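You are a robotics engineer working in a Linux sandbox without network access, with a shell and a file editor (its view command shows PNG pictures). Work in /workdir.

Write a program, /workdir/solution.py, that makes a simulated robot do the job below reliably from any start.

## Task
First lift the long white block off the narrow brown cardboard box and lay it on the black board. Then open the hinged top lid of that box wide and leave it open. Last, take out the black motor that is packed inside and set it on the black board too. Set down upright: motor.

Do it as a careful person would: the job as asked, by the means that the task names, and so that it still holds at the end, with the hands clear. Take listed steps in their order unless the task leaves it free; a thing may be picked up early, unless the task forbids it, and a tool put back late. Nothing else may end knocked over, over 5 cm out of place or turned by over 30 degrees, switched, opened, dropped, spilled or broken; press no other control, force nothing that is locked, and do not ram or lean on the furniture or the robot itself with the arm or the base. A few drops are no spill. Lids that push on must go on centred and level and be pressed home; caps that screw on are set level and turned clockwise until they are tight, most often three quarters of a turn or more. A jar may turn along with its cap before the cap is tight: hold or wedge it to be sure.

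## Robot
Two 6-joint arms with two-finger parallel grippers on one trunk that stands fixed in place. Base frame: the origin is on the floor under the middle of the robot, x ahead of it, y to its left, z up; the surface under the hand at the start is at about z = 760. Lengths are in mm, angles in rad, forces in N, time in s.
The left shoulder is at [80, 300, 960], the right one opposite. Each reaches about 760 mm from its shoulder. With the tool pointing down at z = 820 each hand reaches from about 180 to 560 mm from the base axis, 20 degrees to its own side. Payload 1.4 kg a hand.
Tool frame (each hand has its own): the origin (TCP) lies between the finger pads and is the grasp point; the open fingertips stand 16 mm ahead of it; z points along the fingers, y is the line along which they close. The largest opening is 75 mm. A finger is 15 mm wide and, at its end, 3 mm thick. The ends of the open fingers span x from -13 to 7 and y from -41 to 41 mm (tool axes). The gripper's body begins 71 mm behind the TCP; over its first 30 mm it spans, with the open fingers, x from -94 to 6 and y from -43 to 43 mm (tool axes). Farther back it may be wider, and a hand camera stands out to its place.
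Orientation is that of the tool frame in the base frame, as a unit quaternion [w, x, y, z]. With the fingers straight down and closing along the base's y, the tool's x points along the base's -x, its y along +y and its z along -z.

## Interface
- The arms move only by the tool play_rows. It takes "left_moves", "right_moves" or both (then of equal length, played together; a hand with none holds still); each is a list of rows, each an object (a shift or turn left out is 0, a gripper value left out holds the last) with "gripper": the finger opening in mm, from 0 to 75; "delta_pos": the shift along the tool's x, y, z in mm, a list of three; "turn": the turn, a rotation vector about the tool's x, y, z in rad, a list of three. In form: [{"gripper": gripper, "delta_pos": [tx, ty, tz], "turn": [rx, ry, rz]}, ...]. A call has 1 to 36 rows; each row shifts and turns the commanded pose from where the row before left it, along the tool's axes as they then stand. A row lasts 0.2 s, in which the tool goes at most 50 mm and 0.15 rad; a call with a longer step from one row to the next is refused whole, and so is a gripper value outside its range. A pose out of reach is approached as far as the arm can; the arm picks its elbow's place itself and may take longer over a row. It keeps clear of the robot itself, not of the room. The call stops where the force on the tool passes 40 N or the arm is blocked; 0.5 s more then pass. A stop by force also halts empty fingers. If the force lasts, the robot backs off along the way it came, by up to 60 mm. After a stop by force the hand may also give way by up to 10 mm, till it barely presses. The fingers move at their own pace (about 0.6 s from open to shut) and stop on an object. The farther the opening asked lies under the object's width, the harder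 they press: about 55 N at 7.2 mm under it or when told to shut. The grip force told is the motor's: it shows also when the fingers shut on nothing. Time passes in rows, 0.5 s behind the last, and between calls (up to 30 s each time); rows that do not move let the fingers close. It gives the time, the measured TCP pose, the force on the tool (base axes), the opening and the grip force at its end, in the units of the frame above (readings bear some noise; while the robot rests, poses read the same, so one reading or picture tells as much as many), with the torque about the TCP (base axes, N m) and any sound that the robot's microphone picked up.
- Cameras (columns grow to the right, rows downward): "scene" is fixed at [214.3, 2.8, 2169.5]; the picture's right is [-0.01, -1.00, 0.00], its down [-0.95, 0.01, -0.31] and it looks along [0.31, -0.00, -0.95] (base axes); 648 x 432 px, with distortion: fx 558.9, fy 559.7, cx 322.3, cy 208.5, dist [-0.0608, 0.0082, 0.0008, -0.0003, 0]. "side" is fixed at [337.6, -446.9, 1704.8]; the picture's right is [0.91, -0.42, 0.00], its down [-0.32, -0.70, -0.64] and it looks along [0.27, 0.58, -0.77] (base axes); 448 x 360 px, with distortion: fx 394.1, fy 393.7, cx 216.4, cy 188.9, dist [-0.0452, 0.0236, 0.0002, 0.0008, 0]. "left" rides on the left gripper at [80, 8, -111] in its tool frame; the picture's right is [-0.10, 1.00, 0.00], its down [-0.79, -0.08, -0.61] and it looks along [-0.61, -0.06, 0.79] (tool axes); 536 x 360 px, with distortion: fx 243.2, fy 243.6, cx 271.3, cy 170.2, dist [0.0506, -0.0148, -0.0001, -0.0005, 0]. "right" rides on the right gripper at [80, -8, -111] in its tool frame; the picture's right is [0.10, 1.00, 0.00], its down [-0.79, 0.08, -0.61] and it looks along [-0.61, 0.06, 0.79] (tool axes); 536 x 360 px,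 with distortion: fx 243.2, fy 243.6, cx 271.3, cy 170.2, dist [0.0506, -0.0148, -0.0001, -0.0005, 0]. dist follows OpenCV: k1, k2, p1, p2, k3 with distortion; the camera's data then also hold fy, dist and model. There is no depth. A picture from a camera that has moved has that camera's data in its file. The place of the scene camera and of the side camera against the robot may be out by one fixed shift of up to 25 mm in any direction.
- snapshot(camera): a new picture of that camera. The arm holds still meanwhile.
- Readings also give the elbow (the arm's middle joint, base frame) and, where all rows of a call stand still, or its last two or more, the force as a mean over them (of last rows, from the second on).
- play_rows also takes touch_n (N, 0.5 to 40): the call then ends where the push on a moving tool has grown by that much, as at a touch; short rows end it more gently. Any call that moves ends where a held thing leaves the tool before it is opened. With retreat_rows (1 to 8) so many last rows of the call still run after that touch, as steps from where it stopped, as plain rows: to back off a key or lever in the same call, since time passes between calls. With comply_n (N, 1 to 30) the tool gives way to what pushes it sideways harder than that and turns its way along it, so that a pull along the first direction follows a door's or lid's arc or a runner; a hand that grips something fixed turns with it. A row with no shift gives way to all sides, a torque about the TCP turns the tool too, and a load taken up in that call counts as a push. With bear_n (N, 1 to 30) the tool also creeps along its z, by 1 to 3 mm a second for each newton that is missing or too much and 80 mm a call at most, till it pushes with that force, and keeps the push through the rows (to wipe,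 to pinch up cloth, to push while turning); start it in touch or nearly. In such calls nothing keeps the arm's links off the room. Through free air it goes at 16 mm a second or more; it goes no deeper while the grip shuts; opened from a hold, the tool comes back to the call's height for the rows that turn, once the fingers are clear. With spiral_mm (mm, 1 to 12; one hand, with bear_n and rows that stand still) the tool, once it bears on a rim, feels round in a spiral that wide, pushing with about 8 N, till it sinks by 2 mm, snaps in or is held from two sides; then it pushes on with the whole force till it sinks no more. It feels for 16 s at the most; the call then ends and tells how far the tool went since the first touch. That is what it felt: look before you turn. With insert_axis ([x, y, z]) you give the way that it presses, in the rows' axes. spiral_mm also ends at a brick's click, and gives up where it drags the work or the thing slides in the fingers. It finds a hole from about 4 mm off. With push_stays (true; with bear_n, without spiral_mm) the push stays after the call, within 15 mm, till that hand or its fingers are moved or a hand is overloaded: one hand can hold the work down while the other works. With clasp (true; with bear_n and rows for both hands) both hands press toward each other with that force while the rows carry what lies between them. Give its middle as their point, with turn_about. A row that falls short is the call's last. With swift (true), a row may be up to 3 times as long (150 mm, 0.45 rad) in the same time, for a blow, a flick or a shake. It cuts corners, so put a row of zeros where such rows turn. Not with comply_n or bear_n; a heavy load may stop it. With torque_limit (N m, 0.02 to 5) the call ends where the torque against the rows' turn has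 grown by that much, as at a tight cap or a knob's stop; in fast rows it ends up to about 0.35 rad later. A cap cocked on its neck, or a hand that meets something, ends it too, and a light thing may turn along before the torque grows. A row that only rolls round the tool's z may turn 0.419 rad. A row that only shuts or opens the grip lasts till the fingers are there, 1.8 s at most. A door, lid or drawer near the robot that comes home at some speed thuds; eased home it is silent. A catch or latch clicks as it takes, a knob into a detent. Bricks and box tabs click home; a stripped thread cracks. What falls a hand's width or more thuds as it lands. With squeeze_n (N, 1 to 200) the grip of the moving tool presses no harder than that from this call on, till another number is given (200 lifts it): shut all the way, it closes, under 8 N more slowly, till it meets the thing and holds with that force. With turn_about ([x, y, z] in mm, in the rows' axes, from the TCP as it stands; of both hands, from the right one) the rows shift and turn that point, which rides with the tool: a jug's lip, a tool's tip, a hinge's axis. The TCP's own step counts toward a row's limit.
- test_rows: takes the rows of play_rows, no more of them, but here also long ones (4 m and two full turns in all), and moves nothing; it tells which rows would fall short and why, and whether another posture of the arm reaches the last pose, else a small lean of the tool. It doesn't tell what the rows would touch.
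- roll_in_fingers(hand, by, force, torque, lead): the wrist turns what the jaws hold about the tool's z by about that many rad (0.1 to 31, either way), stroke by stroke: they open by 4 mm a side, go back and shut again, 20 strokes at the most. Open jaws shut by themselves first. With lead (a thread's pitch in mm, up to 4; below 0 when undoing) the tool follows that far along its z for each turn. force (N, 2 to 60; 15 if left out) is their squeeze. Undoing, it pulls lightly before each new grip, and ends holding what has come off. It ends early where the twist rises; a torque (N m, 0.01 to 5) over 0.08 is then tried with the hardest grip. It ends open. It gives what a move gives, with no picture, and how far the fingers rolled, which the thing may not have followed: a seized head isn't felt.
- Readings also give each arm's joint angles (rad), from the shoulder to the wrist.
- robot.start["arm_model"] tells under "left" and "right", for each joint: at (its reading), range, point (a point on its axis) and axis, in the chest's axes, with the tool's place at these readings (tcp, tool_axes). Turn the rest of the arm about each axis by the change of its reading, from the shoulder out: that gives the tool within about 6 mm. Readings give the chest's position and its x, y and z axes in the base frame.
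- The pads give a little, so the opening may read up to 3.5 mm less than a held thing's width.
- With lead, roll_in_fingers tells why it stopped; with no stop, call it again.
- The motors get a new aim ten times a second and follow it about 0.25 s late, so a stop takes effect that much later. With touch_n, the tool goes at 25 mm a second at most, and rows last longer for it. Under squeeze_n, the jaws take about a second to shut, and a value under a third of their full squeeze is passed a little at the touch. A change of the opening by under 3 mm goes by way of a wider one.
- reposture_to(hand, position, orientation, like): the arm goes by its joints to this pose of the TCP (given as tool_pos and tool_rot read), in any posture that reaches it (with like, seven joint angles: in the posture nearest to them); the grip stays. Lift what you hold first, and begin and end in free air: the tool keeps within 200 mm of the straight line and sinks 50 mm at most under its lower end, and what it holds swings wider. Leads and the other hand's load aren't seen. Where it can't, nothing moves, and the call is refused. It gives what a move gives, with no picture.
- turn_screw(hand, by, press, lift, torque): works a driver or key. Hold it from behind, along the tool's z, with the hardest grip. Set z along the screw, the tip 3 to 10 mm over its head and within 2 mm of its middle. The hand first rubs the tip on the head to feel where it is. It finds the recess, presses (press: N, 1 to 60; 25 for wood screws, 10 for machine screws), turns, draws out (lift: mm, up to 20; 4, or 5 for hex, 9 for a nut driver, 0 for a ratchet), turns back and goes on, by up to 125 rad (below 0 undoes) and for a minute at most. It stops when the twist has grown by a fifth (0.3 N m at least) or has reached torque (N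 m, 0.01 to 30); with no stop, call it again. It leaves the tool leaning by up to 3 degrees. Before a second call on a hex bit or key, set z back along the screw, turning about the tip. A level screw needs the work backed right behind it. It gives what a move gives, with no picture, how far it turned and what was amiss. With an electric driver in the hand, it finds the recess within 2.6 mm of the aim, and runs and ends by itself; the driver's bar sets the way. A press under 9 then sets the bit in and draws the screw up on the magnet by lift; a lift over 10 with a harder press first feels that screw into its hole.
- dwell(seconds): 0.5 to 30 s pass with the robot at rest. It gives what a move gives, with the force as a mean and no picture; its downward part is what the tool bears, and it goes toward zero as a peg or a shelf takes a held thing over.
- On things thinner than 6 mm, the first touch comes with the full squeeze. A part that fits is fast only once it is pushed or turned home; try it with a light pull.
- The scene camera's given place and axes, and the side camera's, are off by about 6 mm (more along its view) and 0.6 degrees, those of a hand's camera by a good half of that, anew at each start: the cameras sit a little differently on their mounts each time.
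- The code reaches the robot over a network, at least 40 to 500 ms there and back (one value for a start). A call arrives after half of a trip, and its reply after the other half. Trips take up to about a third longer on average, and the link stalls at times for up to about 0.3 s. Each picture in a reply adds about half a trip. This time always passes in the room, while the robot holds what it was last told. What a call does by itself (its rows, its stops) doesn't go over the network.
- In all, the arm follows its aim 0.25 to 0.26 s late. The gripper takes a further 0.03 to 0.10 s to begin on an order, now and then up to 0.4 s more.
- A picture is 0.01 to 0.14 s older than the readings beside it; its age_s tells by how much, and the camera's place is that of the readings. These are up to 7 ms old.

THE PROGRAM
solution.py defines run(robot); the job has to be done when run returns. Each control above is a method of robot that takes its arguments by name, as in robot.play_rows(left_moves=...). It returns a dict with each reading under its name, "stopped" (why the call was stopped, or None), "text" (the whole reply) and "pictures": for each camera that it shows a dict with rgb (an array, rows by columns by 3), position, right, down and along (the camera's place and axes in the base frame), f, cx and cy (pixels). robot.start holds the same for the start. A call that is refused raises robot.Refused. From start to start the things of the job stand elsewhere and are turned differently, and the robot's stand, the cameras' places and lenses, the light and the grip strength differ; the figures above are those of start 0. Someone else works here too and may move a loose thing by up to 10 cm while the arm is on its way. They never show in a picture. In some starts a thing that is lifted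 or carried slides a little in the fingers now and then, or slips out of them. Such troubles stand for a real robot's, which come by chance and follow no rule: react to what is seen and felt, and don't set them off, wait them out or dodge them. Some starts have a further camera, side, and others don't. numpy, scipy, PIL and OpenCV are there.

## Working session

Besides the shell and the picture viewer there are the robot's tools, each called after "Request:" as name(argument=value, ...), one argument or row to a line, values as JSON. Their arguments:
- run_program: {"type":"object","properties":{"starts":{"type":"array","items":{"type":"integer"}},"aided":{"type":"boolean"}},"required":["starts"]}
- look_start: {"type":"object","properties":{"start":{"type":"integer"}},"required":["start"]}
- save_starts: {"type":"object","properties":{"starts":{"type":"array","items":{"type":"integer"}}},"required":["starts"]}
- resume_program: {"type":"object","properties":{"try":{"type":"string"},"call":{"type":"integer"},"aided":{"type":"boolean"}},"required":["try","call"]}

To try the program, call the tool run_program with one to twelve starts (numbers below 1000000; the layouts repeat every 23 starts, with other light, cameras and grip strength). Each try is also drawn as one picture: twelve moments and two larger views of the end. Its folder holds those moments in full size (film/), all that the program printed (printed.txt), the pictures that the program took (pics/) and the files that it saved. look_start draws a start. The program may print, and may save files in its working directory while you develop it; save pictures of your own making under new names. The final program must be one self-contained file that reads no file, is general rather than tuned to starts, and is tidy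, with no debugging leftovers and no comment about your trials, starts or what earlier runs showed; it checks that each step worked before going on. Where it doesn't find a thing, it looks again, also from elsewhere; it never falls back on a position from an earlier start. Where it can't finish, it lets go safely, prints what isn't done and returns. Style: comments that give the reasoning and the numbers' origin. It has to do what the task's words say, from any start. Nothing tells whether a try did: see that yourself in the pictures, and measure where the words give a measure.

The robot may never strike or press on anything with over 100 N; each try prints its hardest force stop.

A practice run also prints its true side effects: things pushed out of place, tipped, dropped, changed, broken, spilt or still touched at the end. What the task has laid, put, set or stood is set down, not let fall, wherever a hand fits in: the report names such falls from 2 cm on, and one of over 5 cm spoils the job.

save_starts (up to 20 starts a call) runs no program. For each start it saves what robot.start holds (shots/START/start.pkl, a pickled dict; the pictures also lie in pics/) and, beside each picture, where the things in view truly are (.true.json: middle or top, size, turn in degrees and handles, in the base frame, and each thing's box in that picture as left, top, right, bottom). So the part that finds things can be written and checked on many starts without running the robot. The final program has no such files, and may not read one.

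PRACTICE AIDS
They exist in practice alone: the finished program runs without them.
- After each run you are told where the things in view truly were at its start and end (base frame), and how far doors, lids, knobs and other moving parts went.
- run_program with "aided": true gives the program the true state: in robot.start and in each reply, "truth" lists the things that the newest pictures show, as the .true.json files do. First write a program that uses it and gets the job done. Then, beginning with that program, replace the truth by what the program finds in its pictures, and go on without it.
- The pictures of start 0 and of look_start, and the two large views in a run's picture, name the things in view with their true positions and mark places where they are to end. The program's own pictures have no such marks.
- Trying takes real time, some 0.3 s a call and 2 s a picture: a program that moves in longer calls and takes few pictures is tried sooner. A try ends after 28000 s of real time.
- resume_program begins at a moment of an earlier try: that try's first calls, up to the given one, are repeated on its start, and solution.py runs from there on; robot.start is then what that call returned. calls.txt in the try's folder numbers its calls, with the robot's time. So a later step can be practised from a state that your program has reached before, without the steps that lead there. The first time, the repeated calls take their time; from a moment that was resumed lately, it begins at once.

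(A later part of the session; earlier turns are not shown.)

```bash
cd /workdir; wc -l p*.py dbg.py x8.py; cat p0_head.py p1_vision.py
```

```text
   88 p0_head.py
  364 p1_vision.py
  172 p2_arm.py
  768 p3_job.py
    9 pushstat.py
   67 dbg.py
   23 x8.py
 1491 total
"""Block off the box and on to the board, lid wide open, motor out and on to the board.

The left arm does all of it. The fixed camera tells roughly where box and board are. The hand
camera then fits the outline of each thing just before it is touched, because the arm's readings
are some millimetres and degrees out while lid and shaft leave only two or three millimetres.

Lengths are in mm and angles in degrees. The pose of a thing is (x, y, z of its foot, yaw), in
the base frame as the arm reads it.
"""
from collections import namedtuple
from copy import copy
from itertools import combinations, product

import cv2
import numpy as np
from scipy.ndimage import map_coordinates
from scipy.optimize import least_squares
from scipy.spatial import cKDTree
from scipy.spatial.transform import Rotation

# Sizes of the things (length, width, height).
BOX = (196, 71, 113)            # walls only; the lid is hinged at the far end
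CARD = 2                        # thickness of the lid
FLAP = 16                       # tuck flap under the lid's free end
BLOCK = (118, 24, 16)
BLOCK_TIPPED = (118, 16, 24)    # after a fall it may rest on a narrow side
BOARD = (378, 312, 17)
MOTOR = (42, 42, 47)            # body only
MOTOR_TIPPED = (47, 42, 42)     # on its side, with the shaft along x
BOSS, SHAFT = 2, 20             # how far these stand out of the motor's bright plate
CAP = 8                         # thickness of that plate and of its twin at the rear
BOX_FLOOR = 3
TABLE = 760                     # from the robot's data; the hand camera corrects it

TIP = np.array([6.5, 0, 16])    # the point of the wedge-shaped fingers, in the tool frame
WIDE = 75                       # largest opening
UP = np.array([0, 0, 1.0])


class Unfinished(Exception):
    """A step can't be completed."""


def spin(vector):
    return Rotation.from_rotvec(np.radians(vector)).as_matrix()


def turn(axis, angle):
    return spin(angle * np.eye(3)['xyz'.index(axis)])


def at(pose, points):
    """Points of a thing's own frame in the base frame."""
    return pose[:3] + np.asarray(points, float) @ turn('z', pose[3]).T


def within(pose, points):
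    """Points of the base frame in a thing's own frame."""
    return (np.asarray(points, float) - pose[:3]) @ turn('z', pose[3])


def outside(pose, size, points):
    """How far points lie outside a thing's footprint; below 0 inside it."""
    return (np.abs(within(pose, points)[..., :2]) - np.divide(size[:2], 2)).max(-1)


def wrap(angle, period):
    return (angle + period / 2) % period - period / 2


def ramp(value, low, high):
    return np.clip((value - low) / (high - low), 0, 1)


def cuboid(xs, ys, zs):
    return np.array(list(product(xs, ys, zs)), float)


def corners(size):
    return cuboid((-0.5, 0.5), (-0.5, 0.5), (0, 1)) * size


def grid(size, step):
    """Points all over a rectangle, its edges included."""
    xs, ys = (np.linspace(-side / 2, side / 2, int(side / step) + 1) for side in size[:2])
    return cuboid(xs, ys, [0])


# ---------------------------------------------------------------------------- pictures

class View:
    """A picture and the pose of its camera. A correction of its tilt turns it about pivot."""

    def __init__(self, picture, place, axes, pivot=None):
        # The thresholds on brightness suit a median of 55 to 90; brighter pictures are dimmed.
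        self.rgb = np.float32(picture['rgb'] * min(1.0, 90 / np.median(picture['rgb'])))
        self.focal = np.array([picture['f'], picture.get('fy', picture['f'])])
        self.centre = np.array([picture['cx'], picture['cy']])
        self.dist = picture.get('dist', np.zeros(5))
        self.place, self.axes = place, axes
        self.pivot = place if pivot is None else pivot
        self.clear = np.zeros(self.rgb.shape[:2], np.uint8)
        self.clear[3:-3, 3:-3] = 1

    def pixel(self, points):
        local = (points - self.place) @ self.axes
        # The limits keep points far outside the picture from folding back into it.
        depth = np.maximum(local[..., 2], 1)
        x, y = (np.clip(local[..., i] / depth, -1.6, 1.6) for i in (0, 1))
        k1, k2, p1, p2, k3 = self.dist
        r = np.minimum(x * x + y * y, 2.5)
        gain = 1 + r * (k1 + r * (k2 + r * k3))
        bent = [x * gain + 2 * p1 * x * y + p2 * (r + 2 * x * x),
                y * gain + 2 * p2 * x * y + p1 * (r + 2 * y * y)]
        return np.stack(bent, -1) * self.focal + self.centre

    def hide(self, corners, margin=4):
        """Leave out what a convex body with these corners covers."""
        hull = cv2.convexHull(np.int32(self.pixel(corners)))
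        cv2.fillConvexPoly(self.clear, hull, 0)
        cv2.polylines(self.clear, [hull], True, 0, 2 * margin)

    def straighten(self, change):
        self.place = self.pivot + spin(change) @ (self.place - self.pivot)
        self.axes = spin(change) @ self.axes

    def shows(self, pixels):
        return sample(self.clear, pixels, 0) > 0


def sample(image, pixels, order=1):
    return map_coordinates(image, [pixels[..., 1], pixels[..., 0]], order=order, mode='nearest')


# Each material gives two maps. The first says from 0 to 1 how likely a pixel is of it and guides
# the search; the second is linear in the colours, so that an edge lies where it changes fastest.
# Typical colours: card (240, 205, 155), table (50, 38, 30), board (62, 65, 65), white is neutral.

def card(rgb):
    r, g, b = rgb.transpose(2, 0, 1)
    return ramp(g, 70, 110) * (0.5 + 0.5 * ramp(r - b, 15, 40)), (r + g) / 2 - 0.2 * b


def white(rgb):
    r, g, b = rgb.transpose(2, 0, 1)
    return ramp(b / (r + 1), 0.72, 0.94) * ramp(b, 85, 125), b - 0.6 * r


def metal(rgb):
    """The motor's caps are white where they mirror the light, elsewhere as dull as (130, 120, 110)."""
    r, g, b = rgb.transpose(2, 0, 1)
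    return ramp(b / (r + 1), 0.68, 0.8) * ramp(b, 75, 125), b


def slate(rgb):
    r, g, b = cv2.GaussianBlur(rgb, (0, 0), 1).transpose(2, 0, 1)
    likely = ramp((g + b - 2 * r) / (2 * g + 1), -0.3, 0.25) * ramp(g, 28, 45) * ramp(g, 140, 110)
    return likely, 100 * likely


def foam(rgb):
    """The block's bare ends are less than half as bright as its skin."""
    return ramp(rgb[..., 1] / rgb.max(), 0.7, 0.45), -rgb[..., 1]


def changed(rgb):
    """For the difference of two pictures."""
    size = np.linalg.norm(rgb, axis=2)
    return ramp(size, 10, 30), size


# An edge runs from a to b and has the thing on the side opposite to out. With the normals of its
# two faces given, it counts only where it is part of the silhouette. A slit is a thin dark line.
Edge = namedtuple('Edge', 'a b out count faces slit', defaults=((UP, -UP), False))


class Outline:
    """Points along the edges of a thing, in its own frame, and what the thing is made of.

    A search begins by comparing places span mm inside and outside; that must fit into the thing.
    other is the outline that the thing shows in a less common light.
    """

    def __init__(self, material, edges, span=15, other=None):
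        self.material, self.span, self.other = material, span, other
        self.edge = np.repeat(np.arange(len(edges)), [e.count for e in edges])
        a, b, self.out, _, self.faces, slit = (np.array(v, float)[self.edge] for v in zip(*edges))
        self.slit = slit > 0
        # The last 4 % at either end are left out, as corners are rounded.
        share = np.concatenate([(np.arange(e.count) + 0.5) / e.count for e in edges])
        self.points = a + (b - a) * (0.04 + 0.92 * share)[:, None]
        self.along = (b - a) / np.linalg.norm(b - a, axis=1, keepdims=True)


def top_edges(size, counts, corner=0):
    """The four edges of a cuboid's top."""
    x, y, z = size[0] / 2, size[1] / 2, size[2]
    edges = []
    for s in (1, -1):
        edges.append(Edge((corner - x, s * y, z), (x - corner, s * y, z), (0, s, 0), counts[0]))
        edges.append(Edge((s * x, corner - y, z), (s * x, y - corner, z), (s, 0, 0), counts[1]))
    return edges


def silhouette_edges(size, spacing):
    """The twelve edges of a cuboid."""
    half, edges = np.diag(size) / 2, []
    for i in range(3):
        j, k = (i + 1) % 3, (i + 2) % 3
        for s, t in ((1, 1), (1, -1), (-1, 1), (-1, -1)):
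            middle = half[2] + s * half[j] + t * half[k]
            faces = s * np.eye(3)[j], t * np.eye(3)[k]
            edges.append(Edge(middle - half[i], middle + half[i], sum(faces),
                              round(size[i] / spacing), faces))
    return edges


def sleeve_edges(size):
    """Where the block's white skin ends: at its silhouette, or 2 mm down a dark end that shows."""
    edges = [edge for edge in silhouette_edges(size, 7) if edge.out[2] > 0 or not edge.out[0]]
    for s in (1, -1):
        x, y, z = s * size[0] / 2, size[1] / 2, size[2] - 2
        edges.append(Edge((x, -y, z), (x, y, z), -UP, 6, ((s, 0, 0), (0, 0, 0))))
    return edges


def end_edges():
    """Round the block's dark ends, inside the skin."""
    edges, y, z = [], BLOCK[1] / 2 - 1, BLOCK[2] - 2
    for x in (BLOCK[0] / 2, -BLOCK[0] / 2):
        faces = (x, 0, 0), (0, 0, 0)
        edges += [Edge((x, -y, h), (x, y, h), out, 9, faces) for h, out in ((z, UP), (0, -UP))]
        edges += [Edge((x, s * y, 0), (x, s * y, z), (0, s, 0), 5, faces) for s in (1, -1)]
    return edges


def plate_edges():
    """The silhouette of a standing motor's plate, with the sides that face the camera."""
    return [edge for a, b, out, count, *_ in PLATE for edge in (
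        Edge(a, b, out, count, (out, UP)), Edge(a - CAP * UP, b - CAP * UP, -UP, count, (out, -UP)))]


def cap_edges():
    """The two bright strips on top of a motor that lies on its side; its corners are cut off."""
    shifts = [np.array([s * (MOTOR_TIPPED[0] - CAP) / 2, 0, 0]) for s in (1, -1)]
    return [edge._replace(a=edge.a + shift, b=edge.b + shift) for shift in shifts
            for edge in top_edges((CAP, MOTOR_TIPPED[1] - 6, MOTOR_TIPPED[2]), (2, 8))]


def finger_edges():
    """Ends and outer edges (y, z) of the open fingers' flat face, measured in the hand camera."""
    edges, faces = [], ((1, 0, 0), (-1, 0, 0))
    for s, profile in ((1, ((41.4, 13.8), (45.8, -11), (62.3, -50), (62.2, -62))),
                       (-1, ((41.3, 13.8), (45.6, -11), (63.8, -54), (63.6, -62)))):
        line = [(TIP[0], s * y, z) for y, z in profile]
        edges += [Edge(a, b, (0, s, 0), n, faces) for a, b, n in zip(line, line[1:], (10, 10, 4))]
        edges.append(Edge((TIP[0], s * 39.6, 16.1), (TIP[0], s * 40.6, 16.1), UP, 5, faces))
    return edges


def on_lid(angle, radius, side=0.0, under=0.0):
    """A point of the lid, in the box's frame; radius counts from the hinge."""
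    hinge = np.array([BOX[0] / 2, 0, BOX[2] + CARD / 2])
    return hinge + turn('y', angle) @ [-radius, side, -under]


# A slit shows between the front wall and the shut lid, 2.5 mm behind the wall's outer face.
LID_LENGTH = BOX[0] - 2.5
SLIT = Edge(on_lid(0, LID_LENGTH, -32, 0.5), on_lid(0, LID_LENGTH, 32, 0.5), (-1, 0, 0), 14,
            slit=True)
SHUT_BOX = Outline(card, silhouette_edges((*BOX[:2], BOX[2] + CARD), 8) + [SLIT])
# With the lid up, the front wall's rim stands against the shaded inside, and the far wall's rim no
# longer against the background.
RIM = Edge((CARD - BOX[0] / 2, -28, BOX[2]), (CARD - BOX[0] / 2, 28, BOX[2]), (1, 0, 0), 10)
OPEN_BOX = Outline(card, [e for e in silhouette_edges(BOX, 8) if tuple(e.out) != (1, 0, 1)] + [RIM])
BOARD_TOP = Outline(slate, top_edges(BOARD, (24, 20)), span=30)
# A shaded side of the block may be as dull as what it lies on, and in glare the lid as white as
# the block.
BLOCK_TOP = Outline(white, top_edges(BLOCK, (17, 4)), span=10)
BLOCK_FLAT = Outline(white, sleeve_edges(BLOCK), span=10, other=BLOCK_TOP)
BLOCK_ON_EDGE = Outline(white, sleeve_edges(BLOCK_TIPPED), span=8)
BLOCK_END = Outline(foam, end_edges(), span=6)
# In the box the motor's plate differs from what is behind it by hue, outside it by brightness.
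# There a lit side of it may be as bright as its top.
PLATE = top_edges(MOTOR, (10, 10), corner=5)
MOTOR_IN_BOX = Outline(white, PLATE, span=10)
MOTOR_TOP = Outline(metal, PLATE, span=10, other=Outline(metal, plate_edges(), span=10))
MOTOR_SIDE = Outline(metal, cap_edges(), span=5)
FINGERS = Outline(changed, finger_edges(), span=3)


def project(view, outline, state):
    """Pixels of an outline's points, their outward normals and which of them can be seen.

    A state is a pose and two more angles that correct the view's tilt; many may be given at once.
    """
    tilt = spin(state[..., [4, 5, 3]] * [1, 1, 0])
    axes = tilt @ spin(state[..., 3:4] * UP)
    origin = view.pivot + np.einsum('...ij,...j->...i', tilt, state[..., :3] - view.pivot)
    pixels, ahead, outside = (
        view.pixel(origin[..., None, :] + (outline.points + shift) @ axes.swapaxes(-1, -2))
        for shift in (0, outline.along, outline.out))
    normals = (ahead - pixels)[..., ::-1] * [-1, 1]
    normals *= np.sign(((outside - pixels) * normals).sum(-1, keepdims=True))
    normals /= np.linalg.norm(normals, axis=-1, keepdims=True) + 1e-9
    eye = np.einsum('...i,...ij->...j', view.place - origin, axes)[..., None, :] - outline.points
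    facing = np.einsum('...ni,nki->...nk', eye, outline.faces) > 0
    return pixels, normals, facing[..., 0] != facing[..., 1]


def slopes(view, outline, state, scale):
    """How many pixels each point moves across its edge when a value changes by its scale."""
    pixels, normals, _ = project(view, outline, state + np.vstack([0 * scale, np.diag(scale) / 100]))
    return ((pixels[1:] - pixels[0]) * normals[0]).sum(-1).T * 100


def search(view, outline, guess, spread, count=5000):
    """The state within guess +- spread whose outline best parts the material from the rest.

    The best of many drawn states are varied round by round, each time by about as many pixels as
    that round's span, over which the contrast across the edges is taken.
    """
    likely = outline.material(view.rgb)[0]
    random = np.random.default_rng(0)
    states = guess + random.uniform(-1, 1, (count, 6)) * spread
    first = outline.span * view.focal[0] / np.linalg.norm(guess[:3] - view.place)
    for span in np.geomspace(max(first, 4), 2.5, 6):
        soft = cv2.GaussianBlur(likely, (0, 0), span / 2.5)
        scores = []
        for part in np.array_split(states, len(states) // 500):
            pixels, normals, rim = project(view, outline, part)
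            rim &= ~outline.slit
            inner, outer = (sample(soft, pixels + s * span * normals, 0) for s in (-1, 1))
            # A hidden point speaks neither for a state nor against it.
            contrast = np.where(view.shows(pixels), inner - outer, 0.1)
            scores.append((contrast * rim).sum(1) / np.maximum(rim.sum(1), 1))
        best = states[np.argsort(-np.concatenate(scores))[:40]]
        moves = slopes(view, outline, best[0], spread) / span
        scatter = np.linalg.inv(4 * moves.T @ moves / len(moves) + 8 * np.eye(6))
        varied = best[random.integers(0, len(best), 1000)]
        varied = varied + random.multivariate_normal(np.zeros(6), scatter, 1000) * spread
        states = np.vstack([best, np.clip(varied, guess - spread, guess + spread)])
    return best[0]


def find_edges(image, pixels, normals, slit, reach):
    """How far along each normal the clearest edge lies, within reach pixels, and its contrast."""
    offsets = np.arange(-reach - 3, reach + 3.01, 0.25)
    lines = pixels[:, None] + normals[:, None] * offsets[:, None]
    across = normals[:, None, ::-1] * [-1, 1]
    profile = sum(sample(image, lines + k * across) for k in (-1.5, 0, 1.5)) / 3
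    step = profile[:, 8:-16] - profile[:, 16:-8]
    dip = np.minimum(profile[:, :-24], profile[:, 24:]) - profile[:, 12:-12]
    contrast, offsets = np.where(slit[:, None], dip, step), offsets[12:-12]
    peak = (contrast * (1 - 0.4 * (offsets / reach) ** 2)).argmax(1)
    top = contrast[np.arange(len(peak)), peak]
    weight = np.maximum(contrast - 0.6 * top[:, None], 0)
    weight *= np.abs(offsets - offsets[peak, None]) <= 1.5
    return weight @ offsets / (weight.sum(1) + 1e-9), top


SURE = 0.6                      # share of an outline that must be found where it is expected
CERTAIN = 0.72                  # and in a wide search, where look-alikes come to about 0.55


# found tells for each point whether it lies on an edge, seen whether it is in view at all.
class Fit(namedtuple('Fit', 'pose tilt found seen')):
    def share(self, least=20):
        """The share of the outline that was found; fewer than least points in view prove less."""
        return self.found.sum() / max(self.seen.sum(), least)


def refine(view, outline, state, guess, spread, reaches):
    """Draw the outline on to the picture's edges. guess +- spread holds what they leave open."""
    image = outline.material(view.rgb)[1]
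    for reach in reaches:
        pixels, normals, rim = project(view, outline, state)
        gaps, contrast = find_edges(image, pixels, normals, outline.slit, reach)
        seen = rim & view.shows(pixels)
        # A contrast of 9 is about three times the cameras' grain.
        clear = seen & (contrast > 9) & view.shows(pixels + normals * gaps[:, None])
        moves = slopes(view, outline, state, spread)
        # Reweighted least squares: points far from the others' verdict lose their say.
        width, step = max(0.6, reach / 4), np.zeros(6)
        for loose in (8, 4, 2, 1, 1, 1):
            weight = clear / (1 + ((gaps - moves @ step) / (loose * width)) ** 2) / width ** 2
            step = np.linalg.solve(moves.T * weight @ moves + 2 * np.eye(6),
                                   moves.T @ (weight * gaps) + 2 * (guess - state) / spread)
        state = state + step * spread
    return Fit(state[:4], state[4:], clear & (np.abs(gaps - moves @ step) < 1.5), seen)


def locate(view, outline, pose, spread, wide=False):
    """Fit an outline near a pose; spread is for x, y, z, yaw and tilt. If wide, search first."""
    guess, spreads = np.r_[pose, 0, 0], np.r_[spread, spread[-1]].astype(float)
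    far, near = (14, 8, 5, 3, 2, 2), (5, 4, 3, 2, 2)
    # The search may leave some edges of a large thing many pixels out; on a small one so long a
    # reach would stray to other edges.
    state = search(view, outline, guess, spreads) if wide else guess
    tries = [near] * wide + [far] * (not wide or outline.span >= 15)
    fit = max((refine(view, outline, state, guess, spreads, reaches) for reaches in tries),
              key=Fit.share)
    if outline.other and fit.share() < 0.9:
        other = locate(view, outline.other, pose, spread, wide)
        if other.share() > fit.share() + 0.1:
            return other
    return fit


def track(view, outline, pose, near, far):
    """Fit an outline close by; unless nearly all of it is there, see if it is better farther off."""
    fit = locate(view, outline, pose, near)
    if fit.share() < 0.85:
        other = locate(view, outline, pose, far, True)
        if other.share() > max(CERTAIN, fit.share() + 0.1) and other.found.sum() >= fit.found.sum():
            return other
    return fit


def light_patches(view, level, area):
    """Middles of the white or grey patches of about this area, taken to lie at this level."""
    step = 2
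    points = np.dstack(np.broadcast_arrays(*np.ogrid[250:750:step, -330:480:step], level))
    pixels = view.pixel(points)
    red, blue = (sample(view.rgb[..., i], pixels) for i in (0, 2))
    # A sheen makes the board as bright as dull metal, so each place is held against its neighbours.
    mask = (blue > cv2.medianBlur(np.uint8(blue), 61) + 25.0) & (blue > 0.74 * red)
    # This takes away the white leads on the table, which are 5 mm thick, but not the motor's caps.
    mask = cv2.morphologyEx(np.uint8(mask & view.shows(pixels)), cv2.MORPH_OPEN, np.ones((3, 3)))
    count, labels = cv2.connectedComponents(mask)
    patches = (points[labels == label] for label in range(1, count))
    return [patch.mean(0) for patch in patches if 0.08 < len(patch) * step ** 2 / area < 3.5]


def motor_tilt(view, pose):
    """By how much a standing motor's plate is off level; the wrong outline adds 9 degrees."""
    view = copy(view)
    view.pivot = at(pose, MOTOR[2] * UP)
    return min(np.linalg.norm(locate(view, outline, pose, (5, 5, 5, 10, 30)).tilt)
               for outline in (MOTOR_TOP, MOTOR_TOP.other))


def shaft_end(view, pose):
    """Which way along x the shaft of a lying motor points. The body may hide it at the far end."""
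    near = np.sign(within(pose, view.place)[0])
    # Lines across the shaft; seen from the side, the pose may be out by 7 mm along them.
    lines = cuboid(near * (MOTOR_TIPPED[0] / 2 + np.arange(8, SHAFT, 2)), np.arange(-12, 13),
                   [MOTOR_TIPPED[2] / 2]).reshape(-1, 25, 3)
    # The shaft's glint is 100 or more brighter than the board or the table.
    contrast = np.ptp(sample(view.rgb[..., 2], view.pixel(at(pose, lines))), axis=1)
    return near if np.median(contrast) > 50 else -near
```

```bash
cd /workdir; cat p2_arm.py; cat dbg.py; cat x8.py; cat build.sh mot.sh tr.sh
```

```text
# ---------------------------------------------------------------------------- the arm

def attitude(heading, lean, roll=0):
    """Tool axes for fingers that point down, then lean forward by lean and to the left by roll."""
    return turn('z', heading) @ turn('x', roll) @ turn('y', -lean) @ np.diag([-1.0, 1, -1])


def gripper_parts(opening):
    """Corners of the two fingers and the body, in the tool frame, from their outline on camera."""
    finger = np.array([(7, 0, 16), (7, 4, 16), (0, 0, 16), (-13, 0, -2), (-62, 0, -62),
                       (7, 8, -11), (7, 26, -52), (7, 26, -70), (7, 0, -70), (-40, 26, -70)], float)
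    finger[:, 1] += opening / 2
    return finger, finger * [1, -1, 1], cuboid((7, -60), (-46, 46), (-62, -110))


def hand_points(opening):
    """Points all over the gripper, and over its camera; from the tip and in the tool's axes."""
    wrist = cuboid((7, -94), (-46, 46), (-71, -170))
    # A 42 mm square case round the camera's given place, and its bracket.
    side = ((97, -98), (63, -124), (111, -116), (77, -142), (7, -150), (7, -170))
    camera = [(x, y, z) for x, z in side for y in (-15, 31)]
    return [np.vstack([np.linspace(a, b, 12) for part in parts for a, b in combinations(part, 2)]) - TIP
            for parts in ((*gripper_parts(opening), wrist), [camera])]


class Arm:
    """The left arm, steered by the point midway between its fingertips."""

    def __init__(self, robot):
        self.robot, self.reading = robot, robot.start
        # How the hand is truly turned against its reading; this stays much the same in the tool
        # frame from pose to pose, so the pictures of the box can measure it.
        self.twist = np.eye(3)
        picture = robot.start['pictures']['left']
        self.mount = ((picture['position'] - self.tcp) @ self.axes,
                      self.axes.T @ camera_axes(picture))
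        self.model = {key: np.array(value) for key, value in robot.start['arm_model']['left'].items()
                      if key in ('at', 'range', 'point', 'axis', 'tcp', 'tool_axes')}
        self.chest = np.array(robot.start['chest position'])
        self.shoulder = self.chest + self.model['point'][0]
        # Every joint keeps 0.06 rad from its stops, and the elbow stays bent by 0.5 rad: nearer to
        # straight, its friction reads as a force of tens of newtons and stops the moves.
        self.limits = self.model['range'] + [0.06, -0.06]
        upper, fore = np.diff(self.model['point'][2:5], axis=0)
        bend = np.arccos(upper @ fore / np.linalg.norm(upper) / np.linalg.norm(fore))
        self.limits[3, 0] = self.model['at'][3] - bend + 0.5

    @property
    def tcp(self):
        return np.array(self.reading['left_tool_pos'])

    @property
    def axes(self):
        return tool_axes(self.reading['left_tool_rot']) @ self.twist

    @property
    def tip(self):
        return self.tcp + self.axes @ TIP

    @property
    def heading(self):
        return np.degrees(np.arctan2(-self.axes[0, 1], self.axes[1, 1]))

    @property
    def lean(self):
        return np.degrees(np.arctan2(-self.axes[2, 0], -self.axes[2, 2]))

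    @property
    def opening(self):
        return self.reading['left_opening']

    def reaches(self, tip, axes):
        """Whether the arm's model gets there within the limits."""
        model = self.model
        free = np.nonzero(self.limits[:, 0] < self.limits[:, 1])[0]
        low, high = self.limits[free].T

        def miss(angles):
            turns = Rotation.from_rotvec(model['axis'][free] * (angles - model['at'][free])[:, None])
            place, frame = model['tcp'], model['tool_axes'].T @ self.twist
            for point, matrix in zip(model['point'][free][::-1], turns.as_matrix()[::-1]):
                place, frame = point + matrix @ (place - point), matrix @ frame
            return np.r_[self.chest + place + frame @ TIP - tip, 200 * (frame - axes).ravel()]

        first = np.clip(model['at'][free], low + 0.01, high - 0.01)
        return least_squares(miss, first, bounds=(low, high), ftol=1e-3, max_nfev=25).cost < 0.5

    def play(self, rows, **options):
        self.reading = self.robot.play_rows(left_moves=rows, **options)
        return not self.reading['stopped']

    def move(self, tip, axes=None, pace=30, opening=None):
        """Go straight there at pace mm a row. False if the call was stopped.

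        The rows count from the measured pose, so each move also makes up for what the soft joints
        left over from the last.
        """
        start = self.axes
        axes = start if axes is None else axes
        shift = tip - axes @ TIP - self.tcp
        swing = Rotation.from_matrix(self.twist @ start.T @ axes @ self.twist.T).as_rotvec()
        count = int(np.ceil(max(np.linalg.norm(shift) / pace, np.linalg.norm(swing) / 0.11, 1)))
        rows = []
        for i in range(count):
            frame = start @ self.twist.T @ spin(np.degrees(swing) * i / count)
            rows.append({'delta_pos': (shift @ frame / count).tolist(),
                         'turn': (swing / count).tolist()})
        if opening is not None:
            rows[0]['gripper'] = opening
        return all(self.play(rows[i:i + 36]) for i in range(0, count, 36))

    def creep(self, level):
        """Sink to a level in steps too small to overshoot much, or until something holds it up.

        The joints stick over about 6 mm of height, so 10 mm without effect mean a touch; at about
        0.7 N/mm that is a gentle one. The last row takes the strain off again. After a free
        descent 2 mm of it must go, or the hand slips on when the fingers move.
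        """
        start, strain = self.tip[2], 0
        while self.tip[2] > level + 0.5 and strain < 10:
            before = self.tip[2]
            step = np.clip(0.7 * (before - level), 1.2, 3)
            self.move(self.tip - step * UP)
            strain = max(strain + step - (before - self.tip[2]), 0)
        if start > level + 0.5:
            self.move(self.tip + (2 if strain < 10 else strain) * UP)

    def grip(self, opening, squeeze=200):
        self.play([{'gripper': opening}], squeeze_n=squeeze)

    def view(self):
        picture = self.robot.snapshot(camera='left')['pictures']['left']
        place, axes = self.mount
        view = View(picture, self.tcp + self.axes @ place, self.axes @ axes, self.tcp)
        for part in gripper_parts(self.opening):
            view.hide(self.tcp + part @ self.axes.T)
        return view

    def find_mount(self):
        """Measure where the hand camera truly sits; its given place is out by up to 10 mm.

        The fingers may be darker or lighter than what is behind them, but they are all that
        changes between a picture with them shut and one with them open.
        """
        views = []
        for opening in (0, WIDE):
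            self.grip(opening)
            views.append(View(self.robot.snapshot(camera='left')['pictures']['left'], *self.mount))
        shut, view = views
        view.rgb -= shut.rgb * np.median((view.rgb + 1) / (shut.rgb + 1))    # the exposure adapts
        fit = locate(view, FINGERS, np.zeros(4), (12, 12, 12, 0.5, 0.5), True)
        if fit.share() < 0.8:
            return False
        view.straighten(-np.r_[fit.tilt, 0])
        self.mount = within(fit.pose, view.place), turn('z', -fit.pose[3]) @ view.axes
        return True

    def straighten(self, change):
        """Take over that the hand is truly turned by this much more, about the base's axes."""
        self.twist = self.twist @ spin(change @ self.axes)


def tool_axes(quaternion):
    return Rotation.from_quat(np.roll(quaternion, -1)).as_matrix()


def camera_axes(picture):
    """The given axes are rounded; this makes them square again."""
    u, _, v = np.linalg.svd(np.array([picture['right'], picture['down'], picture['along']]).T)
    return u @ v




# ===== development only =====
import pickle,sys,traceback
np.set_printoptions(precision=1,suppress=True,linewidth=220)
_log=open('log.txt','w');_n=[0];_cur={}
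def L(*a): print(*a,file=_log,flush=True)
def _tr(r):
    out=[]
    for t in r.get('truth',[]):
        n=t['name']
        if n=='cardboard box lid': out.append(f"lid {t['now']}")
        if n=='cardboard box': out.append(f"box {t['centre']} {t['yaw']} {t['tilt']}")
        if n=='black board': out.append(f"board {t['centre'][:2]} {t['yaw']}")
        if 'motor' in n: out.append(f"motor {t['centre']} {t.get('yaw')} {t.get('tilt')}")
        if n=='white block': out.append(f"block {t['centre']} top {t.get('top_z')}")
    return ' | '.join(out).replace('.0','').replace(', ',',')
_play=Arm.play
def play(s,rows,**o):
    r=_play(s,rows,**o);a=s.axes
    L('   t%.0f'%s.reading['time'],sys._getframe(1).f_code.co_name.replace('<genexpr>','mv'),len(rows),'tip',s.tip,'aim',_cur.get('aim'),'lean %.0f'%np.degrees(np.arccos(-a[2,2])),'bend %.0f'%np.degrees(s.reading['left_joint angles'][3]-.244),'F',np.round(s.reading['left_ft_force']).astype(int),'op',s.opening,s.reading['stopped'] or '',s.reading['text'][s.reading['text'].find('sound'):][:80] if 'sound' in s.reading['text'] else '')
    _cur['aim']=None
    return r
Arm.play=play
_move=Arm.move
def move(s,tip,*a,**k): _cur['aim']=tip;return _move(s,tip,*a,**k)
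Arm.move=move
_view=Arm.view
def view(s):
    rob=s.robot;got={}
    class P:
        def snapshot(_,**k): got['r']=rob.snapshot(**k);return got['r']
    s.robot=P();v=_view(s);s.robot=rob;_n[0]+=1;v.n=_n[0]
    pickle.dump(dict(picture=got['r']['pictures']['left'],place=v.place,axes=v.axes,pivot=v.pivot,clear=v.clear,truth=got['r'].get('truth'),tip=s.tip,tool=s.axes,box=_cur['job'].box,board=_cur['job'].board),open('view%03d.pkl'%v.n,'wb'))
    L('  view',v.n,_tr(got['r']));return v
Arm.view=view
_locate=locate
def locate(view,outline,pose,spread,wide=False):
    f=_locate(view,outline,pose,spread,wide);name=[k for k,v in globals().items() if v is outline]
    L('     fit',name[:1],'W' if wide else '',f.pose,f.tilt,'%.2f'%f.share(),f.seen.sum())
    if not hasattr(view,'n'): _n[0]+=1;view.n=_n[0]
    if not hasattr(view,'im'): view.im=np.ascontiguousarray(np.abs(view.rgb[:,:,::-1]).astype(np.uint8))
    for q,a,g in zip(project(view,outline,np.r_[f.pose,f.tilt])[0],f.seen,f.found):
        if a: cv2.circle(view.im,tuple(np.int32(q*16)),14,(0,200,0) if g else (0,0,255),-1,cv2.LINE_AA,4)
    cv2.imwrite('ov%03d%s.jpg'%(view.n,'_left' if view.im.shape[1]==536 else ''),view.im)
    return f
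def _wrap(name):
    fn=getattr(Job,name)
    def w(s,*a,**k):
        _cur['job']=s
        L('>',name,*[x.name if isinstance(x,Thing) else x for x in a if isinstance(x,(Thing,int,float,str))])
        try: r=fn(s,*a,**k)
        except Exception as e:
            L('< EXC',name,repr(e));raise
        if name=='plan_grip' and r: ax=r[1];L('< plan_grip',r[0],'head %.0f lean %.0f roll %.0f'%tuple(np.degrees([np.arctan2(-ax[0,1],ax[1,1]),np.arctan2(-ax[2,0],-ax[2,2]),np.arcsin(ax[2,1])])),r[2])
        elif isinstance(r,tuple): L('<',name,r[1],r[0].size,r[0].ready)
        elif not isinstance(r,View): L('<',name,r)
        return r
    setattr(Job,name,w)
for _m in 'survey calibrate align_with_box look_at_box look_round plan_grip pick put choose_spot touch_down rests_on_board gape lid_angle pinch_lid raise_lid push_lid open_lid transfer withdraw stand_up draw_out'.split():
    if hasattr(Job,_m): _wrap(_m)
_grip=Arm.grip
def grip(s,opening,squeeze=200):
    j=_cur.get('job')
    if squeeze<5: L('PINCH at',within(j.box,s.tip)-[0,0,115])
    _grip(s,opening,squeeze)
Arm.grip=grip

# experiment: lay the motor on its side instead of upright, then recover
_touch=Job.touch_down
def tilted(job,level):
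    if job.held.name!='motor' or _cur.get('tipped'): return _touch(job,level)
    _cur['tipped']=1;arm=job.arm;s=job.robot.start;k=int(s['left_tool_pos'][0]*10+s['left_tool_pos'][1]*10)
    for i in range(len(WAYS_DOWN)):
        h,axis,a=WAYS_DOWN[(k+i)%len(WAYS_DOWN)]
        ax0=arm.axes;R=turn('z',h)@turn(axis,a);ax=R@ax0
        body=(corners(MOTOR)-[0,0,50])@R.T;hand=np.vstack(hand_points(30))@ax.T
        low=-min(body[:,2].min(),hand[:,2].min()-4);best=None
        for p in at(job.board,grid((BOARD[0]-130,BOARD[1]-130),20)):
            p=np.r_[p[:2],level+low+4]
            room=outside(job.placed['block'][1],BLOCK,p+body).min()
            if room>35 and outside(job.box,BOX,p+hand).min()>15 and (best is None or np.linalg.norm(p-arm.tip)<np.linalg.norm(best-arm.tip)) and arm.reaches(p,ax) and arm.reaches(p+50*UP,ax): best=p
        if best is not None: break
    else: return _touch(job,level)
    p=best;print('lay down',h,axis,a,round(low),p)
    arm.move(arm.tip+50*UP,pace=10);arm.move(p+50*UP,ax,10);arm.move(p+15*UP,ax,10);arm.creep(p[2])
    arm.grip(30);arm.move(arm.tip+60*UP,pace=10);arm.move(job.drawn_in(arm.tip+30*UP,ax0),ax0)
    return False
Job.touch_down=tilted
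WAYS_DOWN=((-30,'x',75),(0,'y',72),(0,'x',75),(-60,'x',75),(-40,'y',72),(0,'x',-75),(-90,'x',75))
#!/bin/bash
cat p0_head.py p1_vision.py p2_arm.py p3_job.py "$@" > solution.py
#!/bin/bash
# mot.sh RUNDIR : one line for each round of the motor's transfer
awk '/> transfer motor/{f=1} /> transfer block/{f=0} f' runs/$1/log.txt | grep -E "^< (look_round|plan_grip|pick|put|choose_spot|look_at_box \[|EXC|stand)|grip 1|^  view" | sed -E 's/ +t[0-9]+ grip 1 tip (\[[^]]*\]).*op ([0-9.]+).*/g\2/; s/^  view ([0-9]+).*/v\1/; s/< //; s/look_round/\nR/; s/look_at_box/\nB/; s/plan_grip \[[^]]*\]/P/; s/choose_spot/S/; s/\.[0-9]?//g' | paste -s -d' ' | sed -E 's/ +/ /g; s/ R /\nR /g; s/ B /\nB /g' | cut -c1-200
#!/bin/bash
# tr.sh run pattern n : condensed log from the n-th occurrence of pattern
awk -v p="$2" -v k="$3" '$0~p{n++} n>=k' runs/$1/log.txt | grep -E "^[<>]|view|grip" | cut -c1-190 | sed 's/block \[[^|]*|//; s/board \[[^|]*|//; s/lid [0-9.]* |//; s/| box.*//' | grep -vE "^> (plan_grip|choose_spot|rests|look_at|gape|touch)"
```

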